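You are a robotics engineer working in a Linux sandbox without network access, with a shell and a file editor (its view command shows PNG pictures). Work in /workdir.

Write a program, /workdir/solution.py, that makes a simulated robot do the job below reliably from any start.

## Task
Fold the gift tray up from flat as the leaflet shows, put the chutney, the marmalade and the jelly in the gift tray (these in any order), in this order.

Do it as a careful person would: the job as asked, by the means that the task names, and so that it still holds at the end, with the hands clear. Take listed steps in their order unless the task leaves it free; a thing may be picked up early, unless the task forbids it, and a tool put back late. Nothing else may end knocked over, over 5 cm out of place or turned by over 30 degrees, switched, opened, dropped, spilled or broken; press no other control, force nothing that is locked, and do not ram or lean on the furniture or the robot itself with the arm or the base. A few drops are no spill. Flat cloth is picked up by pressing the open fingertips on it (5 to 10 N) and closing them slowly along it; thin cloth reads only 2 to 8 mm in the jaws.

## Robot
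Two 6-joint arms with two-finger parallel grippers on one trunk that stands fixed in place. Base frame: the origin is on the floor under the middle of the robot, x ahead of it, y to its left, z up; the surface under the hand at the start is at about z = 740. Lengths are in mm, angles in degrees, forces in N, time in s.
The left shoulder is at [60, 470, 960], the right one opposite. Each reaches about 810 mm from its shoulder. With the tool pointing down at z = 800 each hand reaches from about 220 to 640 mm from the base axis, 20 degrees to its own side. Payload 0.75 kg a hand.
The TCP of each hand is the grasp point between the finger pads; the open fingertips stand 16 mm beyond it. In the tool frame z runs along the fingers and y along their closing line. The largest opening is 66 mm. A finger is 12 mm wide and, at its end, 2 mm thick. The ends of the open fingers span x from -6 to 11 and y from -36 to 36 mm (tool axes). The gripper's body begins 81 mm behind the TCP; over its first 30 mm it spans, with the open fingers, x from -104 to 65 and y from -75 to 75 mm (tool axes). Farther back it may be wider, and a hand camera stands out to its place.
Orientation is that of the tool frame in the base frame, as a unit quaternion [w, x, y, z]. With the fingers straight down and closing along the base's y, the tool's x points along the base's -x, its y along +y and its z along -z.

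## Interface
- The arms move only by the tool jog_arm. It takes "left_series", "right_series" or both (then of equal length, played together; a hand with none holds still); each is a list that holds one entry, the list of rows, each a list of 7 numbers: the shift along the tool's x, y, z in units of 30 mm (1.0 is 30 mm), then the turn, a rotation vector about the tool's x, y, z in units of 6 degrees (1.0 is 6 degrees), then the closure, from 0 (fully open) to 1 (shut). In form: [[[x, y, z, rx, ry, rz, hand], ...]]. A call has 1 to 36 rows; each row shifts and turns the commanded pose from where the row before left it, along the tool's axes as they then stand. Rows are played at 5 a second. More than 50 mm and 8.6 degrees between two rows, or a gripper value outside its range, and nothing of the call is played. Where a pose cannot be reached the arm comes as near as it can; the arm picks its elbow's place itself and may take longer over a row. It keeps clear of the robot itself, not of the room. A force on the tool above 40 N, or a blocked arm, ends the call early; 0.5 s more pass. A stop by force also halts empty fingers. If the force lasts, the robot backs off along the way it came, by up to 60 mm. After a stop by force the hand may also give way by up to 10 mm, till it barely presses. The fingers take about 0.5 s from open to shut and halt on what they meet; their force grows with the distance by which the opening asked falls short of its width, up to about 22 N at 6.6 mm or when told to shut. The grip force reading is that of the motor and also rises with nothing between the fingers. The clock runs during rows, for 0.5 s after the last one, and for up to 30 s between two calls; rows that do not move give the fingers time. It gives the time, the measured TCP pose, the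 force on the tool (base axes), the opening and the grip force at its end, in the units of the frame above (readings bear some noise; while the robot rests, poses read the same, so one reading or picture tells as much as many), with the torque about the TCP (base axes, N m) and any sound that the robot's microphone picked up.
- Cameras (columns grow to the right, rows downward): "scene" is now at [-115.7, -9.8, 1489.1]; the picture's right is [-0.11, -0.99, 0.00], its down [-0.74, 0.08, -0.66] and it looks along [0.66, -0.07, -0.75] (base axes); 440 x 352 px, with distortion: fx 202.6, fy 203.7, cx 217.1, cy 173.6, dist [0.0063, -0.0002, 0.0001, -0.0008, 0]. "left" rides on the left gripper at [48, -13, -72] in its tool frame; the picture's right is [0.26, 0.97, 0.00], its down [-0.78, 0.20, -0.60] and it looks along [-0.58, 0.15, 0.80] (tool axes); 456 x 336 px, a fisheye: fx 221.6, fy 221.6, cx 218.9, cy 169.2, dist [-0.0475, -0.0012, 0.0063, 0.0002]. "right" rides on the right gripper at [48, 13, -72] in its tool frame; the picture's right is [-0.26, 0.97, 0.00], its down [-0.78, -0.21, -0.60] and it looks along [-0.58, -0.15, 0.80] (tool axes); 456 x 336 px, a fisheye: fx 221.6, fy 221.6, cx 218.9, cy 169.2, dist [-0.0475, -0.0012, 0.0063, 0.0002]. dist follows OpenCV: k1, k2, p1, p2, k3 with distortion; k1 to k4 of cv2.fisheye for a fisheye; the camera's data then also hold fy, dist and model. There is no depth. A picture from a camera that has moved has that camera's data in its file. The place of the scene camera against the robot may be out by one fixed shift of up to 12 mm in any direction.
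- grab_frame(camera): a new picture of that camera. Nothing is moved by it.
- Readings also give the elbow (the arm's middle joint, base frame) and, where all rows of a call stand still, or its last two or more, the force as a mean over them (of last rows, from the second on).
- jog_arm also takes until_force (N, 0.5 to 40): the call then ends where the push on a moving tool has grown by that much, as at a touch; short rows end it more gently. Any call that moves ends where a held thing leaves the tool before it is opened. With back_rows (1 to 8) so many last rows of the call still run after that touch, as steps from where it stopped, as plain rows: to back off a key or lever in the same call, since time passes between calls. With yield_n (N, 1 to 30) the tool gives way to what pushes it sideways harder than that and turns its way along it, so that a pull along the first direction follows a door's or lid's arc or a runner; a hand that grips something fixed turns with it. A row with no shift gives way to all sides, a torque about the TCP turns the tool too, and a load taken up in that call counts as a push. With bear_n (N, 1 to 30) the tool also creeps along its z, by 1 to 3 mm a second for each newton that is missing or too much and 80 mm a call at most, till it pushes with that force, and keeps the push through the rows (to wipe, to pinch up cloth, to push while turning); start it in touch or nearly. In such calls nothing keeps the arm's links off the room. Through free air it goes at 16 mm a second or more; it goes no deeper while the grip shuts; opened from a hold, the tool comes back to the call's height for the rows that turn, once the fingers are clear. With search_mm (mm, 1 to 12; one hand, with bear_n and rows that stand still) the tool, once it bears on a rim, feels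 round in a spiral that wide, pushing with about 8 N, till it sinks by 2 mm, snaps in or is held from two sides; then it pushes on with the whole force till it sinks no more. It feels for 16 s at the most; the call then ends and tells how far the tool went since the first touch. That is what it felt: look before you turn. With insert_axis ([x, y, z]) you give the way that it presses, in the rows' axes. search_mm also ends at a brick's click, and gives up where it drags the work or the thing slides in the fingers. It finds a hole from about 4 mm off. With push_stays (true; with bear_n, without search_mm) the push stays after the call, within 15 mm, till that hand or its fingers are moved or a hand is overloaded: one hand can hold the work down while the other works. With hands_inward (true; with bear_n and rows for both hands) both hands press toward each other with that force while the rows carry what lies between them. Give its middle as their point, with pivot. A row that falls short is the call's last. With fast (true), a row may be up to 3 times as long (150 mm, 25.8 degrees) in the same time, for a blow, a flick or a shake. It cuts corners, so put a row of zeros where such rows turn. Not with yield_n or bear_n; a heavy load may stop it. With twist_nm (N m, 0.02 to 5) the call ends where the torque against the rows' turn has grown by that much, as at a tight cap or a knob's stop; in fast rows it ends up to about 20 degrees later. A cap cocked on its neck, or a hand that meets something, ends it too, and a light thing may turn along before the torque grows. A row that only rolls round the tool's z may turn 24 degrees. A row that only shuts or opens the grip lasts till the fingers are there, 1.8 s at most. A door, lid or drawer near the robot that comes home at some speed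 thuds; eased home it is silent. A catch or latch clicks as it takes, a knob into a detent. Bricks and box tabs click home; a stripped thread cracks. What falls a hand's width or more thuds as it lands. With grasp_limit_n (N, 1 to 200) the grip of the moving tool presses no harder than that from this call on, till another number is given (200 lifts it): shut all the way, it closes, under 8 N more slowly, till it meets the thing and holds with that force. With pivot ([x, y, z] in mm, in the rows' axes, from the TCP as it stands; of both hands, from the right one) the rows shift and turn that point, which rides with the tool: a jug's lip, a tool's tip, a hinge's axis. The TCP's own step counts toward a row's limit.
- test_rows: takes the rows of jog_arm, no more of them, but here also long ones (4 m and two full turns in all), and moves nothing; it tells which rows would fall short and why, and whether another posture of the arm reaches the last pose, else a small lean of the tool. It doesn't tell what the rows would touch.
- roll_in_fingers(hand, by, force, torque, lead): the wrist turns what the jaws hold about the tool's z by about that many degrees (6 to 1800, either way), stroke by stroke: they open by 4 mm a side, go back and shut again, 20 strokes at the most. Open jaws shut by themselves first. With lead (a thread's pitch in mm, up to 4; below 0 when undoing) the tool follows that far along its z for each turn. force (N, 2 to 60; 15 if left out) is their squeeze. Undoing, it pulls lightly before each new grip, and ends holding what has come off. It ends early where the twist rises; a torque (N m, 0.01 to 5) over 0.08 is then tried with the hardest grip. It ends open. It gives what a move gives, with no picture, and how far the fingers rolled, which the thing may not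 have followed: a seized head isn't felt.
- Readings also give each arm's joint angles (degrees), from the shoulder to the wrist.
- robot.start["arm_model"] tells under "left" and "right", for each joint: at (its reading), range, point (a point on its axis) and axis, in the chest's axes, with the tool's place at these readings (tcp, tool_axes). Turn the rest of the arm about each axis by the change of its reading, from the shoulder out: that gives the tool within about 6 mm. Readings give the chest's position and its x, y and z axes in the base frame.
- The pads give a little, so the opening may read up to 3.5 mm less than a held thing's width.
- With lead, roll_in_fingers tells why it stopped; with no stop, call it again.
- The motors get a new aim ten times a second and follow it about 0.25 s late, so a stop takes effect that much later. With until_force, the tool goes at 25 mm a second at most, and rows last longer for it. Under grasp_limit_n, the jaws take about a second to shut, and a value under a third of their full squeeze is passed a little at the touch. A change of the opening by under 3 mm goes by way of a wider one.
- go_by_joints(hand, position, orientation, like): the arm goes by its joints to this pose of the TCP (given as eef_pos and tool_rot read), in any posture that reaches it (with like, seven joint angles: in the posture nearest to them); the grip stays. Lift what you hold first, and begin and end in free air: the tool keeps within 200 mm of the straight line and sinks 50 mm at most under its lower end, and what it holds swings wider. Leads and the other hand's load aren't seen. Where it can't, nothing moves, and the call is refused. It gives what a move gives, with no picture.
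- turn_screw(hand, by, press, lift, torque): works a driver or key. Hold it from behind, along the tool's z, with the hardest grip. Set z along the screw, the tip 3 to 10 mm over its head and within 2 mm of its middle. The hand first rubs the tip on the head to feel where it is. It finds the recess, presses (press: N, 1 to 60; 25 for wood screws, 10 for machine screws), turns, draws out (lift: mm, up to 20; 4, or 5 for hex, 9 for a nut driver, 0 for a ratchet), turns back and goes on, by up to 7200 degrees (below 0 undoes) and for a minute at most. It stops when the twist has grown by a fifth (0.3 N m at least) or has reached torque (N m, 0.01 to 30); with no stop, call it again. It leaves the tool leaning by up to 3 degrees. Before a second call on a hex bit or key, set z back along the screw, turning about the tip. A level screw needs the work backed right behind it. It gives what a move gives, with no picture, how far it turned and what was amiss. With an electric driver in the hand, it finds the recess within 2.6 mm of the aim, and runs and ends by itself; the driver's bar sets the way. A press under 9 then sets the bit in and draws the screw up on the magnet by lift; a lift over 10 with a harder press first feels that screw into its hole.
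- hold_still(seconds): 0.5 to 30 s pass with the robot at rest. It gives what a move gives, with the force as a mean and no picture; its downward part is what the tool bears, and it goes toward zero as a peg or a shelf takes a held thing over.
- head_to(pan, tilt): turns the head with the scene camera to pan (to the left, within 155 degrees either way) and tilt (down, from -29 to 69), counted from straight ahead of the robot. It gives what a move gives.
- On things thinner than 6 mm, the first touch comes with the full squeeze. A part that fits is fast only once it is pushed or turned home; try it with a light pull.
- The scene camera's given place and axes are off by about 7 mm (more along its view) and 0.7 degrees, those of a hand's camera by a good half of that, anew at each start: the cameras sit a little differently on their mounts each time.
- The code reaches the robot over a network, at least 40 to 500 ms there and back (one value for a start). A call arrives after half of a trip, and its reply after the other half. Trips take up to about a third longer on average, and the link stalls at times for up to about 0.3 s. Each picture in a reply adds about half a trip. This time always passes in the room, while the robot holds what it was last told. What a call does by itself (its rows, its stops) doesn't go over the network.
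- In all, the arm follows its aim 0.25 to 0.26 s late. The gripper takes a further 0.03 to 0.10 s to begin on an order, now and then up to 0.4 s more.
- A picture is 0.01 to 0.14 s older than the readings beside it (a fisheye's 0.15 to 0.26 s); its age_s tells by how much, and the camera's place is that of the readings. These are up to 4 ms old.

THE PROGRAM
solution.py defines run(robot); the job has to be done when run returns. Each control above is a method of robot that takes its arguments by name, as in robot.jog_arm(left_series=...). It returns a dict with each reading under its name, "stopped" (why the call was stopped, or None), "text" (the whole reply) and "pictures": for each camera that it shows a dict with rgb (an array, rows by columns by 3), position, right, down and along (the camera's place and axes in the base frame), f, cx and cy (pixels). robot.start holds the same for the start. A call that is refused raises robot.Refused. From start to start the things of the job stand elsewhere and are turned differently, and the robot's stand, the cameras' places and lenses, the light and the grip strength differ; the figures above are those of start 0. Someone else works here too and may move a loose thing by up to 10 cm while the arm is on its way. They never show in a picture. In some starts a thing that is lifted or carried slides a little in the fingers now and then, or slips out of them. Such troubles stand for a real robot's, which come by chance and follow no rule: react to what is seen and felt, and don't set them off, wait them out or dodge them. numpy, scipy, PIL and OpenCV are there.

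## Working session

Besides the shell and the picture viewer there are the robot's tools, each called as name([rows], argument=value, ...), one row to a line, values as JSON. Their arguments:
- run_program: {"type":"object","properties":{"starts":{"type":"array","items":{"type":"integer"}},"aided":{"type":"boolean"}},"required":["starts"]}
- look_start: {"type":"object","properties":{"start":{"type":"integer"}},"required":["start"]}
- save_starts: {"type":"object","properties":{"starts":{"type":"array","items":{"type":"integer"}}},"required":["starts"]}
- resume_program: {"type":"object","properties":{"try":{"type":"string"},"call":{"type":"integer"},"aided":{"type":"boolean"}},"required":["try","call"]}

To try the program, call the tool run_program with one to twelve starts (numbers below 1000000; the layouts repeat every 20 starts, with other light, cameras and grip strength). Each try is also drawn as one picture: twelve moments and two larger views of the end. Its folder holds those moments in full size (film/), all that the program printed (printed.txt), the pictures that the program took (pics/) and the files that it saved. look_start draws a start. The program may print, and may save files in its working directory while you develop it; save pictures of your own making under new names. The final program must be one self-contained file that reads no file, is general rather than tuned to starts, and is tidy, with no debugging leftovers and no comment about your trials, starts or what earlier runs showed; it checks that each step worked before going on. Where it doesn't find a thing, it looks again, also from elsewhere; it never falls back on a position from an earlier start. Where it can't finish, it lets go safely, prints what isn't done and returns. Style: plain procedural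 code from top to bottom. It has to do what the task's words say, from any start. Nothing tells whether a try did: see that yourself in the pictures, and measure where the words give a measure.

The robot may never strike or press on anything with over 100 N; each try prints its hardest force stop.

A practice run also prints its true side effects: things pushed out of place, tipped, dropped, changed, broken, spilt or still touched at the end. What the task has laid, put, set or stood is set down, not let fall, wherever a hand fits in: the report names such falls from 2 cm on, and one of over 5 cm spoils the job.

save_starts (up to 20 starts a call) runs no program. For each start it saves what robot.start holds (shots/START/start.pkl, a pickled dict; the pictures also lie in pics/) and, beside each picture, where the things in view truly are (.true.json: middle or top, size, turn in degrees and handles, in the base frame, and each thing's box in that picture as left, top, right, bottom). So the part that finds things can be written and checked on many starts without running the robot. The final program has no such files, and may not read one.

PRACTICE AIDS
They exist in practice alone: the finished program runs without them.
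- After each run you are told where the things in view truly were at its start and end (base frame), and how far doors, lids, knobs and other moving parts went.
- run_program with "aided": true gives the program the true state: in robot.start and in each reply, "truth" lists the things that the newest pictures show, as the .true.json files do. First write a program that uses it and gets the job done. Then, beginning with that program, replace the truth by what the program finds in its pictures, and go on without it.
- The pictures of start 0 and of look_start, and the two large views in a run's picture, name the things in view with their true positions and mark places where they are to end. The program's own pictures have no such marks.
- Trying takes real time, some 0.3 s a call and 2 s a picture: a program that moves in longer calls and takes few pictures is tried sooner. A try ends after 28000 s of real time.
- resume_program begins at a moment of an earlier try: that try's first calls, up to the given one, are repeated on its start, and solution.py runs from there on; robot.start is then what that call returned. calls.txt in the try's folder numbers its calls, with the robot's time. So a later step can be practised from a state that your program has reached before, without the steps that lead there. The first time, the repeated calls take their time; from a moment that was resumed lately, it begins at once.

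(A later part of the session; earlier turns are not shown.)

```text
truly, at the start (base frame, mm): gift tray middle [373.0, -82.0, 741.0], turned -86.0 degrees; chutney middle [445.0, 259.0, 771.0], turned -23.0 degrees; gift tray inside top [377.0, -81.0, 743.0], turned -86.0 degrees; marmalade middle [546.0, -201.0, 771.0], turned 76.0 degrees; jelly middle [421.0, -435.0, 771.0], turned 110.0 degrees; gift tray left outer wall middle [364.0, 62.0, 741.0], turned to 0.0 degrees (shut 90.0, open 0.0); gift tray left wall top middle [362.0, 87.0, 741.0], turned to -0.0 degrees (shut 90.0, open 0.0); gift tray left front ear middle [284.0, 56.0, 741.0], turned to -0.0 degrees (shut 90.0, open 0.0); gift tray left inner wall middle [361.0, 113.0, 741.0], turned to -0.0 degrees (shut 90.0, open 0.0); gift tray left back ear middle [444.0, 66.0, 741.0], turned to 0.0 degrees (shut 90.0, open 0.0); gift tray front wall middle [291.0, -87.0, 741.0], turned to -0.0 degrees (shut 90.0, open 0.0); gift tray back wall middle [454.0, -77.0, 741.0], turned to -0.0 degrees (shut 90.0, open 0.0); gift tray right outer wall middle [381.0, -225.0, 741.0], turned to 0.0 degrees (shut 90.0, open 0.0); gift tray right wall top middle [383.0, -251.0, 741.0], turned to -0.0 degrees (shut 90.0, open 0.0); gift tray right front ear middle [301.0, -229.0, 741.0], turned to 0.0 degrees (shut 90.0, open 0.0); gift tray right inner wall middle [385.0, -276.0, 741.0], turned to -0.0 degrees (shut 90.0, open 0.0)
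truly, at the end (base frame, mm): gift tray middle [387.0, -7.0, 741.0], turned -90.0 degrees; chutney middle [386.0, 61.0, 774.0], turned -59.0 degrees; gift tray inside top [391.0, -7.0, 743.0], turned -90.0 degrees; marmalade middle [391.0, -5.0, 774.0], turned 98.0 degrees; jelly middle [391.0, -74.0, 774.0], turned 153.0 degrees; gift tray right wall top middle [387.0, -124.0, 786.0], turned to 90.5 degrees (shut 90.0, open 0.0); gift tray right outer wall middle [387.0, -128.0, 764.0], turned to 89.3 degrees (shut 90.0, open 0.0); gift tray right inner wall middle [387.0, -121.0, 764.0], turned to 88.6 degrees (shut 90.0, open 0.0); gift tray left wall top middle [388.0, 111.0, 786.0], turned to 90.4 degrees (shut 90.0, open 0.0); gift tray left front ear middle [354.0, 111.0, 763.0], turned to 89.5 degrees (shut 90.0, open 0.0); gift tray left outer wall middle [388.0, 114.0, 764.0], turned to 89.3 degrees (shut 90.0, open 0.0); gift tray left inner wall middle [388.0, 107.0, 764.0], turned to 88.7 degrees (shut 90.0, open 0.0); gift tray left back ear middle [422.0, 111.0, 763.0], turned to 89.5 degrees (shut 90.0, open 0.0)
truly, parts that move: gift tray left outer wall turns from 90 (shut) to 0 (open) degrees: 0 at the start, -0.1 to 89.9 on the way, 89.3 at the end; gift tray left wall top turns from 90 (shut) to 0 (open) degrees: -0 at the start, -0.4 to 97.6 on the way, 90.4 at the end; gift tray left front ear turns from 90 (shut) to 0 (open) degrees: -0 at the start, -70.4 to 165.3 on the way, 89.5 at the end; gift tray left inner wall turns from 90 (shut) to 0 (open) degrees: -0 at the start, -0 to 109.4 on the way, 88.7 at the end; gift tray left back ear turns from 90 (shut) to 0 (open) degrees: 0 at the start, -68.5 to 172 on the way, 89.5 at the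 end; gift tray front wall turns from 90 (shut) to 0 (open) degrees: -0 at the start, -0 to 158.7 on the way, 88.8 at the end; gift tray back wall turns from 90 (shut) to 0 (open) degrees: -0 at the start, -0 to 159.4 on the way, 88.6 at the end; gift tray right outer wall turns from 90 (shut) to 0 (open) degrees: 0 at the start, 0 to 90.3 on the way, 89.3 at the end
The tray is folded and holds the three jars.

start 371: the program ran to its end; ended at 868 s after 362 calls; force stops 2, the hardest at 40 N; side effects: none; picture: runs/087_start371/film.png
truly, at the start (base frame, mm): gift tray middle [455.0, 53.0, 741.0], turned -81.0 degrees; chutney middle [309.0, 114.0, 771.0], turned 47.0 degrees; gift tray inside top [459.0, 53.0, 743.0], turned -81.0 degrees; marmalade middle [392.0, -318.0, 771.0], turned 77.0 degrees; jelly middle [393.0, -455.0, 771.0], turned -56.0 degrees; gift tray front wall middle [375.0, 40.0, 741.0], turned to -0.0 degrees (shut 90.0, open 0.0); gift tray left front ear middle [354.0, 181.0, 741.0], turned to -0.0 degrees (shut 90.0, open 0.0); gift tray right inner wall middle [486.0, -140.0, 741.0], turned to -0.0 degrees (shut 90.0, open 0.0); gift tray right front ear middle [398.0, -101.0, 741.0], turned to 0.0 degrees (shut 90.0, open 0.0); gift tray left outer wall middle [433.0, 194.0, 741.0], turned to 0.0 degrees (shut 90.0, open 0.0); gift tray right wall top middle [482.0, -115.0, 741.0], turned to -0.0 degrees (shut 90.0, open 0.0); gift tray left wall top middle [429.0, 220.0, 741.0], turned to -0.0 degrees (shut 90.0, open 0.0); gift tray left inner wall middle [425.0, 245.0, 741.0], turned to -0.0 degrees (shut 90.0, open 0.0); gift tray right outer wall middle [478.0, -89.0, 741.0], turned to 0.0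 degrees (shut 90.0, open 0.0); gift tray back wall middle [536.0, 65.0, 741.0], turned to -0.0 degrees (shut 90.0, open 0.0); gift tray left back ear middle [513.0, 206.0, 741.0], turned to 0.0 degrees (shut 90.0, open 0.0)
truly, at the end (base frame, mm): gift tray middle [392.0, -6.0, 741.0], turned -87.0 degrees; chutney middle [390.0, 61.0, 774.0], turned 36.0 degrees; gift tray inside top [396.0, -6.0, 743.0], turned -87.0 degrees; marmalade middle [394.0, -5.0, 774.0], turned 108.0 degrees; jelly middle [404.0, -72.0, 774.0], turned -8.0 degrees; gift tray right wall top middle [398.0, -123.0, 787.0], turned to 89.0 degrees (shut 90.0, open 0.0); gift tray right outer wall middle [398.0, -127.0, 764.0], turned to 89.3 degrees (shut 90.0, open 0.0); gift tray right inner wall middle [397.0, -120.0, 764.0], turned to 90.1 degrees (shut 90.0, open 0.0); gift tray left wall top middle [385.0, 112.0, 786.0], turned to 89.4 degrees (shut 90.0, open 0.0); gift tray right back ear middle [432.0, -122.0, 764.0], turned to 89.5 degrees (shut 90.0, open 0.0); gift tray left outer wall middle [385.0, 115.0, 764.0], turned to 89.3 degrees (shut 90.0, open 0.0); gift tray left inner wall middle [386.0, 108.0, 764.0], turned to 89.6 degrees (shut 90.0, open 0.0); gift tray left back ear middle [420.0, 113.0, 764.0], turned to 89.5 degrees (shut 90.0, open 0.0)
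truly, parts that move: gift tray front wall turns from 90 (shut) to 0 (open) degrees: -0 at the start, -0 to 160.6 on the way, 89.5 at the end; gift tray left front ear turns from 90 (shut) to 0 (open) degrees: -0 at the start, -77.7 to 168.5 on the way, 89.5 at the end; gift tray right inner wall turns from 90 (shut) to 0 (open) degrees: -0 at the start, -0 to 110.4 on the way, 90.1 at the end; gift tray right front ear turns from 90 (shut) to 0 (open) degrees: 0 at the start, -77.7 to 162.2 on the way, 89.5 at the end; gift tray left outer wall turns from 90 (shut) to 0 (open) degrees: 0 at the start, 0 to 90.6 on the way, 89.3 at the end; gift tray right wall top turns from 90 (shut) to 0 (open) degrees: -0 at the start, -0 to 99.1 on the way, 89 at the end; gift tray left wall top turns from 90 (shut) to 0 (open) degrees: -0 at the start, -0 to 98.5 on the way, 89.4 at the end; gift tray left inner wall turns from 90 (shut) to 0 (open) degrees: -0 at the start, -0 to 109 on the way, 89.6 at the end
raise the far wall: stopped in row 3 (right hand): the force on the tool passed its limit at 40 N (the readings are from after the stop); the commanded pose is now the measured one
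fold the left ears in: stopped in row 27 (right hand): the force on the tool passed its limit at 40 N (the readings are from after the stop); the commanded pose is now the measured one
The tray is folded and holds the three jars.

start 373: the program ran to its end; ended at 820 s after 305 calls; force stops 0; side effects: none; picture: runs/087_start373/film.png
truly, at the start (base frame, mm): gift tray middle [512.0, -22.0, 741.0], turned -95.0 degrees; chutney middle [324.0, 114.0, 771.0], turned 35.0 degrees; gift tray inside top [516.0, -23.0, 743.0], turned -95.0 degrees; marmalade middle [544.0, -394.0, 771.0], turned -107.0 degrees; jelly middle [394.0, -358.0, 771.0], turned 80.0 degrees; gift tray right front ear middle [421.0, -159.0, 741.0], turned to 0.0 degrees (shut 90.0, open 0.0); gift tray front wall middle [431.0, -16.0, 741.0], turned to -0.0 degrees (shut 90.0, open 0.0); gift tray left front ear middle [443.0, 126.0, 741.0], turned to -0.0 degrees (shut 90.0, open 0.0); gift tray right inner wall middle [497.0, -217.0, 741.0], turned to -0.0 degrees (shut 90.0, open 0.0); gift tray right wall top middle [499.0, -191.0, 741.0], turned to -0.0 degrees (shut 90.0, open 0.0); gift tray right outer wall middle [501.0, -165.0, 741.0], turned to 0.0 degrees (shut 90.0, open 0.0); gift tray left outer wall middle [523.0, 121.0, 741.0], turned to 0.0 degrees (shut 90.0, open 0.0); gift tray left wall top middle [526.0, 146.0, 741.0], turned to -0.0 degrees (shut 90.0, open 0.0); gift tray left inner wall middle [528.0, 172.0, 741.0], turned to -0.0 degrees (shut 90.0, open 0.0); gift tray right back ear middle [581.0, -171.0, 741.0], turned to -0.0 degrees (shut 90.0, open 0.0); gift tray back wall middle [593.0, -29.0, 741.0], turned to -0.0 degrees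 (shut 90.0, open 0.0)
truly, at the end (base frame, mm): gift tray middle [412.0, -5.0, 741.0], turned -93.0 degrees; chutney middle [419.0, 66.0, 774.0], turned 40.0 degrees; gift tray inside top [416.0, -5.0, 743.0], turned -93.0 degrees; marmalade middle [410.0, -72.0, 774.0], turned -68.0 degrees; jelly middle [414.0, -3.0, 774.0], turned 114.0 degrees; gift tray right wall top middle [405.0, -122.0, 786.0], turned to 90.7 degrees (shut 90.0, open 0.0); gift tray left wall top middle [418.0, 113.0, 786.0], turned to 89.5 degrees (shut 90.0, open 0.0); gift tray left front ear middle [384.0, 114.0, 763.0], turned to 89.5 degrees (shut 90.0, open 0.0); gift tray right outer wall middle [405.0, -126.0, 764.0], turned to 89.3 degrees (shut 90.0, open 0.0); gift tray left outer wall middle [418.0, 116.0, 764.0], turned to 89.3 degrees (shut 90.0, open 0.0); gift tray right inner wall middle [406.0, -119.0, 764.0], turned to 88.4 degrees (shut 90.0, open 0.0); gift tray left inner wall middle [417.0, 109.0, 764.0], turned to 89.6 degrees (shut 90.0, open 0.0); gift tray left back ear middle [452.0, 111.0, 764.0], turned to 89.5 degrees (shut 90.0, open 0.0)
truly, parts that move: gift tray right front ear turns from 90 (shut) to 0 (open) degrees: 0 at the start, -77.1 to 163.3 on the way, 89.5 at the end; gift tray front wall turns from 90 (shut) to 0 (open) degrees: -0 at the start, -0.1 to 160.5 on the way, 88.7 at the end; gift tray left front ear turns from 90 (shut) to 0 (open) degrees: -0 at the start, -77.1 to 167.6 on the way, 89.5 at the end; gift tray right inner wall turns from 90 (shut) to 0 (open) degrees: -0 at the start, -0 to 108.6 on the way, 88.4 at the end; gift tray right wall top turns from 90 (shut) to 0 (open) degrees: -0 at the start, -0.1 to 98.3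 on the way, 90.7 at the end; gift tray right outer wall turns from 90 (shut) to 0 (open) degrees: 0 at the start, 0 to 90.4 on the way, 89.3 at the end; gift tray left outer wall turns from 90 (shut) to 0 (open) degrees: 0 at the start, 0 to 90 on the way, 89.3 at the end; gift tray left wall top turns from 90 (shut) to 0 (open) degrees: -0 at the start, -0 to 98.4 on the way, 89.5 at the end
The tray is folded and holds the three jars.

start 374: the program ran to its end; ended at 883 s after 356 calls; force stops 0; side effects: none; picture: runs/087_start374/film.png
truly, at the start (base frame, mm): gift tray middle [491.0, -179.0, 741.0], turned -80.0 degrees; chutney middle [434.0, 73.0, 771.0], turned 75.0 degrees; gift tray inside top [495.0, -178.0, 743.0], turned -80.0 degrees; marmalade middle [345.0, -353.0, 771.0], turned 4.0 degrees; jelly middle [288.0, -150.0, 771.0], turned -35.0 degrees; gift tray left front ear middle [388.0, -52.0, 741.0], turned to -0.0 degrees (shut 90.0, open 0.0); gift tray left inner wall middle [458.0, 13.0, 741.0], turned to -0.0 degrees (shut 90.0, open 0.0); gift tray left wall top middle [462.0, -12.0, 741.0], turned to -0.0 degrees (shut 90.0, open 0.0); gift tray left outer wall middle [467.0, -37.0, 741.0], turned to 0.0 degrees (shut 90.0, open 0.0); gift tray left back ear middle [546.0, -24.0, 741.0], turned to 0.0 degrees (shut 90.0, open 0.0); gift tray front wall middle [411.0, -193.0, 741.0], turned to -0.0 degrees (shut 90.0, open 0.0); gift tray right front ear middle [437.0, -333.0, 741.0], turned to 0.0 degrees (shut 90.0, open 0.0); gift tray right outer wall middle [516.0, -320.0, 741.0], turned to 0.0 degrees (shut 90.0, open 0.0); gift tray right wall top middle [520.0, -346.0, 741.0], turned to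 -0.0 degrees (shut 90.0, open 0.0); gift tray right inner wall middle [524.0, -371.0, 741.0], turned to -0.0 degrees (shut 90.0, open 0.0); gift tray back wall middle [572.0, -165.0, 741.0], turned to -0.0 degrees (shut 90.0, open 0.0)
truly, at the end (base frame, mm): gift tray middle [389.0, -2.0, 741.0], turned -92.0 degrees; chutney middle [394.0, 2.0, 774.0], turned 65.0 degrees; gift tray inside top [393.0, -2.0, 743.0], turned -92.0 degrees; marmalade middle [387.0, -66.0, 774.0], turned 26.0 degrees; jelly middle [396.0, 66.0, 774.0], turned -77.0 degrees; gift tray right wall top middle [384.0, -120.0, 786.0], turned to 89.5 degrees (shut 90.0, open 0.0); gift tray left wall top middle [394.0, 116.0, 786.0], turned to 90.6 degrees (shut 90.0, open 0.0); gift tray left front ear middle [361.0, 117.0, 763.0], turned to 89.5 degrees (shut 90.0, open 0.0); gift tray right outer wall middle [384.0, -123.0, 764.0], turned to 89.3 degrees (shut 90.0, open 0.0); gift tray left outer wall middle [394.0, 119.0, 764.0], turned to 89.3 degrees (shut 90.0, open 0.0); gift tray left inner wall middle [394.0, 112.0, 764.0], turned to 88.5 degrees (shut 90.0, open 0.0)
truly, parts that move: gift tray left front ear turns from 90 (shut) to 0 (open) degrees: -0 at the start, -76.4 to 170.5 on the way, 89.5 at the end; gift tray left inner wall turns from 90 (shut) to 0 (open) degrees: -0 at the start, -0 to 107.6 on the way, 88.5 at the end; gift tray left wall top turns from 90 (shut) to 0 (open) degrees: -0 at the start, -0.2 to 98.2 on the way, 90.6 at the end; gift tray left outer wall turns from 90 (shut) to 0 (open) degrees: 0 at the start, 0 to 90.5 on the way, 89.3 at the end; gift tray left back ear turns from 90 (shut) to 0 (open) degrees: 0 at the start, -71.8 to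 172 on the way, 89.5 at the end; gift tray front wall turns from 90 (shut) to 0 (open) degrees: -0 at the start, -0 to 160.3 on the way, 89.7 at the end; gift tray right front ear turns from 90 (shut) to 0 (open) degrees: 0 at the start, -76.4 to 162.7 on the way, 89.5 at the end; gift tray right outer wall turns from 90 (shut) to 0 (open) degrees: 0 at the start, 0 to 90.5 on the way, 89.3 at the end
The tray is folded and holds the three jars.

start 379: the program ran to its end; ended at 796 s after 312 calls; force stops 0; side effects: none; picture: runs/087_start379/film.png
truly, at the start (base frame, mm): gift tray middle [422.0, 58.0, 741.0], turned -107.0 degrees; chutney middle [592.0, 334.0, 771.0], turned 44.0 degrees; gift tray inside top [426.0, 57.0, 743.0], turned -107.0 degrees; marmalade middle [359.0, -388.0, 771.0], turned -114.0 degrees; jelly middle [522.0, -304.0, 771.0], turned 49.0 degrees; gift tray right inner wall middle [365.0, -129.0, 741.0], turned to -0.0 degrees (shut 90.0, open 0.0); gift tray right wall top middle [372.0, -104.0, 741.0], turned to -0.0 degrees (shut 90.0, open 0.0); gift tray right outer wall middle [380.0, -80.0, 741.0], turned to 0.0 degrees (shut 90.0, open 0.0); gift tray right back ear middle [457.0, -102.0, 741.0], turned to -0.0 degrees (shut 90.0, open 0.0); gift tray right front ear middle [303.0, -56.0, 741.0], turned to 0.0 degrees (shut 90.0, open 0.0); gift tray front wall middle [344.0, 81.0, 741.0], turned to -0.0 degrees (shut 90.0, open 0.0); gift tray back wall middle [500.0, 34.0, 741.0], turned to -0.0 degrees (shut 90.0, open 0.0); gift tray left front ear middle [387.0, 218.0, 741.0], turned to -0.0 degrees (shut 90.0, open 0.0); gift tray left outer wall middle [464.0, 195.0, 741.0], turned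 to 0.0 degrees (shut 90.0, open 0.0); leaflet middle [738.0, -103.0, 873.0], turned -111.0 degrees; gift tray left wall top middle [471.0, 220.0, 741.0], turned to -0.0 degrees (shut 90.0, open 0.0)
truly, at the end (base frame, mm): gift tray middle [404.0, 10.0, 741.0], turned -96.0 degrees; chutney middle [412.0, 77.0, 774.0], turned -5.0 degrees; gift tray inside top [408.0, 9.0, 743.0], turned -96.0 degrees; marmalade middle [398.0, -56.0, 774.0], turned -80.0 degrees; jelly middle [406.0, 8.0, 774.0], turned 82.0 degrees; gift tray left wall top middle [416.0, 127.0, 786.0], turned to 90.5 degrees (shut 90.0, open 0.0); gift tray left front ear middle [382.0, 130.0, 763.0], turned to 89.5 degrees (shut 90.0, open 0.0); gift tray right wall top middle [391.0, -107.0, 786.0], turned to 89.5 degrees (shut 90.0, open 0.0); gift tray left outer wall middle [416.0, 130.0, 764.0], turned to 89.3 degrees (shut 90.0, open 0.0); gift tray left inner wall middle [416.0, 123.0, 764.0], turned to 88.6 degrees (shut 90.0, open 0.0); gift tray right outer wall middle [391.0, -111.0, 764.0], turned to 89.3 degrees (shut 90.0, open 0.0); gift tray right inner wall middle [392.0, -104.0, 764.0], turned to 89.6 degrees (shut 90.0, open 0.0); gift tray left back ear middle [449.0, 123.0, 763.0], turned to 89.5 degrees (shut 90.0, open 0.0)
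truly, parts that move: gift tray right inner wall turns from 90 (shut) to 0 (open) degrees: -0 at the start, -0 to 110.2 on the way, 89.6 at the end; gift tray right wall top turns from 90 (shut) to 0 (open) degrees: -0 at the start, -0.3 to 98.8 on the way, 89.5 at the end; gift tray right outer wall turns from 90 (shut) to 0 (open) degrees: 0 at the start, -0.1 to 90 on the way, 89.3 at the end; gift tray right back ear turns from 90 (shut) to 0 (open) degrees: -0 at the start, -78.8 to 171.7 on the way, 89.5 at the end; gift tray right front ear turns from 90 (shut) to 0 (open) degrees: 0 at the start, -77.8 to 168.6 on the way, 89.5 at the end; gift tray front wall turns from 90 (shut) to 0 (open) degrees: -0 at the start, -0 to 160.6 on the way, 89 at the end; gift tray back wall turns from 90 (shut) to 0 (open) degrees: -0 at the start, -0 to 161.1 on the way, 89.7 at the end; gift tray left front ear turns from 90 (shut) to 0 (open) degrees: -0 at the start, -77.8 to 171.7 on the way, 89.5 at the end
raise the far wall: not done yet
The tray is folded and holds the three jars.

start 385: the program ran to its end; ended at 852 s after 351 calls; force stops 0; side effects: none; picture: runs/087_start385/film.png
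truly, at the start (base frame, mm): gift tray middle [503.0, 22.0, 741.0], turned -79.0 degrees; chutney middle [574.0, 400.0, 771.0], turned 115.0 degrees; gift tray inside top [507.0, 23.0, 743.0], turned -79.0 degrees; marmalade middle [320.0, 33.0, 771.0], turned 25.0 degrees; jelly middle [353.0, -216.0, 771.0], turned -105.0 degrees; gift tray right front ear middle [452.0, -134.0, 741.0], turned to 0.0 degrees (shut 90.0, open 0.0); gift tray front wall middle [423.0, 6.0, 741.0], turned to -0.0 degrees (shut 90.0, open 0.0); gift tray right outer wall middle [531.0, -119.0, 741.0], turned to 0.0 degrees (shut 90.0, open 0.0); gift tray left front ear middle [396.0, 146.0, 741.0], turned to -0.0 degrees (shut 90.0, open 0.0); gift tray right wall top middle [536.0, -144.0, 741.0], turned to -0.0 degrees (shut 90.0, open 0.0); gift tray right inner wall middle [541.0, -169.0, 741.0], turned to -0.0 degrees (shut 90.0, open 0.0); gift tray left inner wall middle [464.0, 213.0, 741.0], turned to -0.0 degrees (shut 90.0, open 0.0); gift tray left wall top middle [469.0, 188.0, 741.0], turned to -0.0 degrees (shut 90.0, open 0.0); gift tray left outer wall middle [474.0, 163.0, 741.0], turned to 0.0 degrees (shut 90.0, open 0.0); gift tray right back ear middle [610.0, -102.0, 741.0], turned to -0.0 degrees (shut 90.0, open 0.0); gift tray left back ear middle [553.0, 178.0, 741.0], turned to 0.0 degrees (shut 90.0, open 0.0)
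truly, at the end (base frame, mm): gift tray middle [403.0, 9.0, 741.0], turned -87.0 degrees; chutney middle [417.0, 83.0, 774.0], turned 0.0 degrees; gift tray inside top [407.0, 9.0, 743.0], turned -87.0 degrees; marmalade middle [407.0, 12.0, 774.0], turned 60.0 degrees; jelly middle [409.0, -62.0, 774.0], turned -79.0 degrees; gift tray left wall top middle [397.0, 126.0, 786.0], turned to 92.4 degrees (shut 90.0, open 0.0); gift tray left outer wall middle [397.0, 129.0, 764.0], turned to 89.4 degrees (shut 90.0, open 0.0); gift tray right wall top middle [409.0, -109.0, 786.0], turned to 90.5 degrees (shut 90.0, open 0.0); gift tray left inner wall middle [397.0, 122.0, 764.0], turned to 86.7 degrees (shut 90.0, open 0.0); gift tray left back ear middle [430.0, 128.0, 763.0], turned to 89.5 degrees (shut 90.0, open 0.0); gift tray right outer wall middle [409.0, -112.0, 764.0], turned to 89.3 degrees (shut 90.0, open 0.0); gift tray right inner wall middle [409.0, -105.0, 764.0], turned to 88.6 degrees (shut 90.0, open 0.0)
truly, parts that move: gift tray right front ear turns from 90 (shut) to 0 (open) degrees: 0 at the start, -76 to 169.6 on the way, 89.5 at the end; gift tray front wall turns from 90 (shut) to 0 (open) degrees: -0 at the start, -0 to 160.2 on the way, 89 at the end; gift tray right outer wall turns from 90 (shut) to 0 (open) degrees: 0 at the start, 0 to 90.5 on the way, 89.3 at the end; gift tray left front ear turns from 90 (shut) to 0 (open) degrees: -0 at the start, -76 to 168.2 on the way, 89.5 at the end; gift tray right wall top turns from 90 (shut) to 0 (open) degrees: -0 at the start, -0 to 98.8 on the way, 90.5 at the end; gift tray right inner wall turns from 90 (shut) to 0 (open) degrees: -0 at the start, -0 to 108.9 on the way,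 88.6 at the end; gift tray left inner wall turns from 90 (shut) to 0 (open) degrees: -0 at the start, -0 to 110.2 on the way, 86.7 at the end; gift tray left wall top turns from 90 (shut) to 0 (open) degrees: -0 at the start, -0 to 99.2 on the way, 92.4 at the end
raise the far wall: not done yet
The tray is folded and holds the three jars.

start 368: the program ran to its end; ended at 2563 s after 1108 calls; force stops 1, the hardest at 40 N; side effects: none; picture: runs/087_start368/film.png
truly, at the start (base frame, mm): gift tray middle [487.0, -44.0, 741.0], turned 97.0 degrees; chutney middle [372.0, 349.0, 771.0], turned 8.0 degrees; gift tray inside top [483.0, -44.0, 743.0], turned 97.0 degrees; marmalade middle [537.0, -311.0, 771.0], turned 26.0 degrees; jelly middle [322.0, -186.0, 771.0], turned -89.0 degrees; gift tray left back ear middle [425.0, -195.0, 741.0], turned to 0.0 degrees (shut 90.0, open 0.0); gift tray left outer wall middle [505.0, -186.0, 741.0], turned to 0.0 degrees (shut 90.0, open 0.0); gift tray left wall top middle [508.0, -212.0, 741.0], turned to -0.0 degrees (shut 90.0, open 0.0); gift tray back wall middle [406.0, -54.0, 741.0], turned to -0.0 degrees (shut 90.0, open 0.0); gift tray left inner wall middle [511.0, -237.0, 741.0], turned to -0.0 degrees (shut 90.0, open 0.0); gift tray left front ear middle [584.0, -176.0, 741.0], turned to -0.0 degrees (shut 90.0, open 0.0); gift tray right back ear middle [390.0, 88.0, 741.0], turned to -0.0 degrees (shut 90.0, open 0.0); gift tray front wall middle [568.0, -34.0, 741.0], turned to -0.0 degrees (shut 90.0, open 0.0); gift tray right wall top middle [466.0, 124.0, 741.0], turned to -0.0 degrees (shut 90.0, open 0.0); gift tray right outer wall middle [469.0, 99.0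, 741.0], turned to 0.0 degrees (shut 90.0, open 0.0); gift tray right inner wall middle [463.0, 150.0, 741.0], turned to -0.0 degrees (shut 90.0, open 0.0)
truly, at the end (base frame, mm): gift tray middle [389.0, 6.0, 741.0], turned 91.0 degrees; chutney middle [372.0, 349.0, 771.0], turned 8.0 degrees; gift tray inside top [385.0, 6.0, 743.0], turned 91.0 degrees; marmalade middle [531.0, -344.0, 771.0], turned 20.0 degrees; jelly middle [365.0, -330.0, 771.0], turned -107.0 degrees; gift tray left inner wall middle [394.0, -189.0, 742.0], turned to -0.0 degrees (shut 90.0, open 0.0); gift tray left wall top middle [393.0, -164.0, 742.0], turned to -0.0 degrees (shut 90.0, open 0.0); gift tray right wall top middle [386.0, 123.0, 787.0], turned to 81.0 degrees (shut 90.0, open 0.0); gift tray right outer wall middle [386.0, 127.0, 764.0], turned to 89.4 degrees (shut 90.0, open 0.0); gift tray left back ear middle [357.0, -115.0, 765.0], turned to 84.1 degrees (shut 90.0, open 0.0); gift tray left outer wall middle [393.0, -138.0, 742.0], turned to 0.7 degrees (shut 90.0, open 0.0); gift tray right inner wall middle [386.0, 120.0, 766.0], turned to 98.0 degrees (shut 90.0, open 0.0); gift tray left front ear middle [427.0, -111.0, 765.0], turned to 89.6 degrees (shut 90.0, open 0.0)
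truly, parts that move: gift tray left back ear turns from 90 (shut) to 0 (open) degrees: 0 at the start, -76.2 to 162.7 on the way, 84.1 at the end; gift tray left outer wall turns from 90 (shut) to 0 (open) degrees: 0 at the start, 0 to 2.6 on the way, 0.7 at the end; gift tray left wall top turns from 90 (shut) to 0 (open) degrees: -0 at the start, -0 to 0.1 on the way, -0 at the end; gift tray back wall turns from 90 (shut) to 0 (open) degrees: -0 at the start, -0 to 160.2 on the way, 85.2 at the end; gift tray left inner wall turns from 90 (shut) to 0 (open) degrees: -0 at the start, -0 to 0.1 on the way, -0 at the end; gift tray left front ear turns from 90 (shut) to 0 (open) degrees: -0 at the start, -75.1 to 172 on the way, 89.6 at the end; gift tray right back ear turns from 90 (shut) to 0 (open) degrees: -0 at the start, -76.2 to 166.2 on the way, 89.5 at the end; gift tray front wall turns from 90 (shut) to 0 (open) degrees: -0 at the start, -0 to 159.8 on the way, 85.2 at the end
roll the left end in: stopped in row 5 (right hand): the force on the tool passed its limit at 40 N (the readings are from after the stop); the commanded pose is now the measured one
seat the left end: there is no room to fold the tray
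seat the left end: there is no room to fold the tray
seat the left end: there is no room to fold the tray
seat the left end: there is no room to fold the tray
seat the left end: there is no room to fold the tray
seat the left end: there is no room to fold the tray
Stopped: could not seat the left end. Not done: folding the tray, putting the chutney in, putting the marmalade in, putting the jelly in.

start 370: the program ran to its end; ended at 967 s after 401 calls; force stops 0; side effects: none; picture: runs/087_start370/film.png
truly, at the start (base frame, mm): gift tray middle [427.0, -18.0, 741.0], turned -121.0 degrees; chutney middle [395.0, 347.0, 771.0], turned 119.0 degrees; gift tray inside top [431.0, -20.0, 743.0], turned -121.0 degrees; marmalade middle [583.0, -239.0, 771.0], turned 40.0 degrees; jelly middle [357.0, -342.0, 771.0], turned 119.0 degrees; gift tray right wall top middle [339.0, -162.0, 741.0], turned to -0.0 degrees (shut 90.0, open 0.0); gift tray right outer wall middle [353.0, -140.0, 741.0], turned to 0.0 degrees (shut 90.0, open 0.0); gift tray right inner wall middle [326.0, -184.0, 741.0], turned to -0.0 degrees (shut 90.0, open 0.0); gift tray right front ear middle [284.0, -98.0, 741.0], turned to 0.0 degrees (shut 90.0, open 0.0); gift tray right back ear middle [421.0, -181.0, 741.0], turned to -0.0 degrees (shut 90.0, open 0.0); gift tray front wall middle [358.0, 25.0, 741.0], turned to -0.0 degrees (shut 90.0, open 0.0); gift tray back wall middle [497.0, -60.0, 741.0], turned to -0.0 degrees (shut 90.0, open 0.0); gift tray left front ear middle [434.0, 146.0, 741.0], turned to -0.0 degrees (shut 90.0, open 0.0); gift tray left outer wall middle [502.0, 105.0, 741.0], turned to 0.0 degrees (shut 90.0, open 0.0);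 gift tray left wall top middle [516.0, 127.0, 741.0], turned to -0.0 degrees (shut 90.0, open 0.0); gift tray left inner wall middle [529.0, 149.0, 741.0], turned to -0.0 degrees (shut 90.0, open 0.0)
truly, at the end (base frame, mm): gift tray middle [394.0, -2.0, 741.0], turned -96.0 degrees; chutney middle [400.0, 62.0, 774.0], turned 75.0 degrees; gift tray inside top [398.0, -3.0, 743.0], turned -96.0 degrees; marmalade middle [394.0, -3.0, 774.0], turned 66.0 degrees; jelly middle [390.0, -69.0, 774.0], turned 144.0 degrees; gift tray right wall top middle [381.0, -120.0, 786.0], turned to 89.9 degrees (shut 90.0, open 0.0); gift tray right outer wall middle [381.0, -123.0, 764.0], turned to 89.3 degrees (shut 90.0, open 0.0); gift tray left wall top middle [406.0, 115.0, 787.0], turned to 88.7 degrees (shut 90.0, open 0.0); gift tray left front ear middle [372.0, 118.0, 763.0], turned to 89.5 degrees (shut 90.0, open 0.0); gift tray right inner wall middle [381.0, -116.0, 764.0], turned to 89.2 degrees (shut 90.0, open 0.0); gift tray right back ear middle [416.0, -123.0, 764.0], turned to 89.5 degrees (shut 90.0, open 0.0); gift tray left outer wall middle [406.0, 118.0, 764.0], turned to 89.3 degrees (shut 90.0, open 0.0); gift tray left inner wall middle [406.0, 111.0, 765.0], turned to 90.4 degrees (shut 90.0, open 0.0); gift tray left back ear middle [441.0, 111.0, 764.0], turned to 89.5 degrees (shut 90.0, open 0.0)
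truly, parts that move: gift tray right wall top turns from 90 (shut) to 0 (open) degrees: -0 at the start, -0.1 to 99.1 on the way, 89.9 at the end; gift tray right outer wall turns from 90 (shut) to 0 (open) degrees: 0 at the start, 0 to 90.4 on the way, 89.3 at the end; gift tray right inner wall turns from 90 (shut) to 0 (open) degrees: -0 at the start, -0 to 110.1 on the way, 89.2 at the end; gift tray right front ear turns from 90 (shut) to 0 (open) degrees: 0 at the start, -77 to 163.8 on the way, 89.5 at the end; gift tray right back ear turns from 90 (shut) to 0 (open) degrees: -0 at the start, -16.7 to 172 on the way, 89.5 at the end; gift tray front wall turns from 90 (shut) to 0 (open) degrees: -0 at the start, -0 to 160.5 on the way, 88.7 at the end; gift tray back wall turns from 90 (shut) to 0 (open) degrees: -0 at the start, -0 to 141.9 on the way, 86.7 at the end; gift tray left front ear turns from 90 (shut) to 0 (open) degrees: -0 at the start, -77 to 165.2 on the way, 89.5 at the end
raise the far wall: not done yet
raise the far wall: not done yet
The tray is folded and holds the three jars.

start 376: the program ran to its end; ended at 879 s after 372 calls; force stops 0; side effects: none; picture: runs/087_start376/film.png
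truly, at the start (base frame, mm): gift tray middle [479.0, -101.0, 741.0], turned -90.0 degrees; chutney middle [476.0, 433.0, 771.0], turned 82.0 degrees; gift tray inside top [483.0, -101.0, 743.0], turned -90.0 degrees; marmalade middle [663.0, -235.0, 771.0], turned 56.0 degrees; jelly middle [519.0, -345.0, 771.0], turned 169.0 degrees; gift tray left front ear middle [399.0, 43.0, 741.0], turned to -0.0 degrees (shut 90.0, open 0.0); gift tray left inner wall middle [480.0, 94.0, 741.0], turned to -0.0 degrees (shut 90.0, open 0.0); gift tray left wall top middle [479.0, 69.0, 741.0], turned to -0.0 degrees (shut 90.0, open 0.0); gift tray left outer wall middle [479.0, 43.0, 741.0], turned to 0.0 degrees (shut 90.0, open 0.0); gift tray front wall middle [397.0, -100.0, 741.0], turned to -0.0 degrees (shut 90.0, open 0.0); gift tray right front ear middle [397.0, -243.0, 741.0], turned to 0.0 degrees (shut 90.0, open 0.0); gift tray right outer wall middle [478.0, -244.0, 741.0], turned to 0.0 degrees (shut 90.0, open 0.0); gift tray left back ear middle [560.0, 42.0, 741.0], turned to 0.0 degrees (shut 90.0, open 0.0); gift tray right wall top middle [478.0, -270.0, 741.0], turned to -0.0 degrees (shut 90.0, open 0.0); gift tray right inner wall middle [477.0, -295.0, 741.0], turned to -0.0 degrees (shut 90.0, open 0.0); gift tray back wall middle [560.0, -101.0, 741.0], turned to -0.0 degrees (shut 90.0, open 0.0)
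truly, at the end (base frame, mm): gift tray middle [430.0, 11.0, 741.0], turned -90.0 degrees; chutney middle [431.0, 76.0, 774.0], turned 38.0 degrees; gift tray inside top [434.0, 11.0, 743.0], turned -90.0 degrees; marmalade middle [430.0, 6.0, 774.0], turned 85.0 degrees; jelly middle [430.0, -57.0, 774.0], turned -131.0 degrees; gift tray left wall top middle [431.0, 129.0, 786.0], turned to 92.2 degrees (shut 90.0, open 0.0); gift tray left front ear middle [397.0, 129.0, 763.0], turned to 89.5 degrees (shut 90.0, open 0.0); gift tray left outer wall middle [431.0, 132.0, 764.0], turned to 89.3 degrees (shut 90.0, open 0.0); gift tray right wall top middle [429.0, -107.0, 786.0], turned to 91.0 degrees (shut 90.0, open 0.0); gift tray left inner wall middle [431.0, 125.0, 764.0], turned to 86.8 degrees (shut 90.0, open 0.0); gift tray right outer wall middle [429.0, -110.0, 764.0], turned to 89.3 degrees (shut 90.0, open 0.0); gift tray left back ear middle [466.0, 128.0, 764.0], turned to 89.5 degrees (shut 90.0, open 0.0); gift tray right inner wall middle [429.0, -103.0, 764.0], turned to 88.1 degrees (shut 90.0, open 0.0); gift tray right back ear middle [464.0, -107.0, 764.0], turned to 89.5 degrees (shut 90.0, open 0.0)
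truly, parts that move: gift tray left front ear turns from 90 (shut) to 0 (open) degrees: -0 at the start, -78.1 to 166.9 on the way, 89.5 at the end; gift tray left inner wall turns from 90 (shut) to 0 (open) degrees: -0 at the start, -0 to 110.1 on the way, 86.8 at the end; gift tray left wall top turns from 90 (shut) to 0 (open) degrees: -0 at the start, -0.4 to 98.8 on the way, 92.2 at the end; gift tray left outer wall turns from 90 (shut) to 0 (open) degrees: 0 at the start, -0.1 to 90.6 on the way, 89.3 at the end; gift tray front wall turns from 90 (shut) to 0 (open) degrees: -0 at the start, -0 to 160.8 on the way, 88.5 at the end; gift tray right front ear turns from 90 (shut) to 0 (open) degrees: 0 at the start, -78.1 to 162 on the way, 89.5 at the end; gift tray right outer wall turns from 90 (shut) to 0 (open) degrees: 0 at the start, 0 to 89.6 on the way, 89.3 at the end; gift tray left back ear turns from 90 (shut) to 0 (open) degrees: 0 at the start, -69.9 to 172 on the way, 89.5 at the end
loosen the far wall: the left camera doesn't make out the tray
loosen the far wall: the left camera doesn't make out the tray
loosen the far wall: the left camera doesn't make out the tray
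loosen the far wall: the left camera doesn't make out the tray
loosen the far wall: the left camera doesn't make out the tray
The tray is folded and holds the three jars.
```

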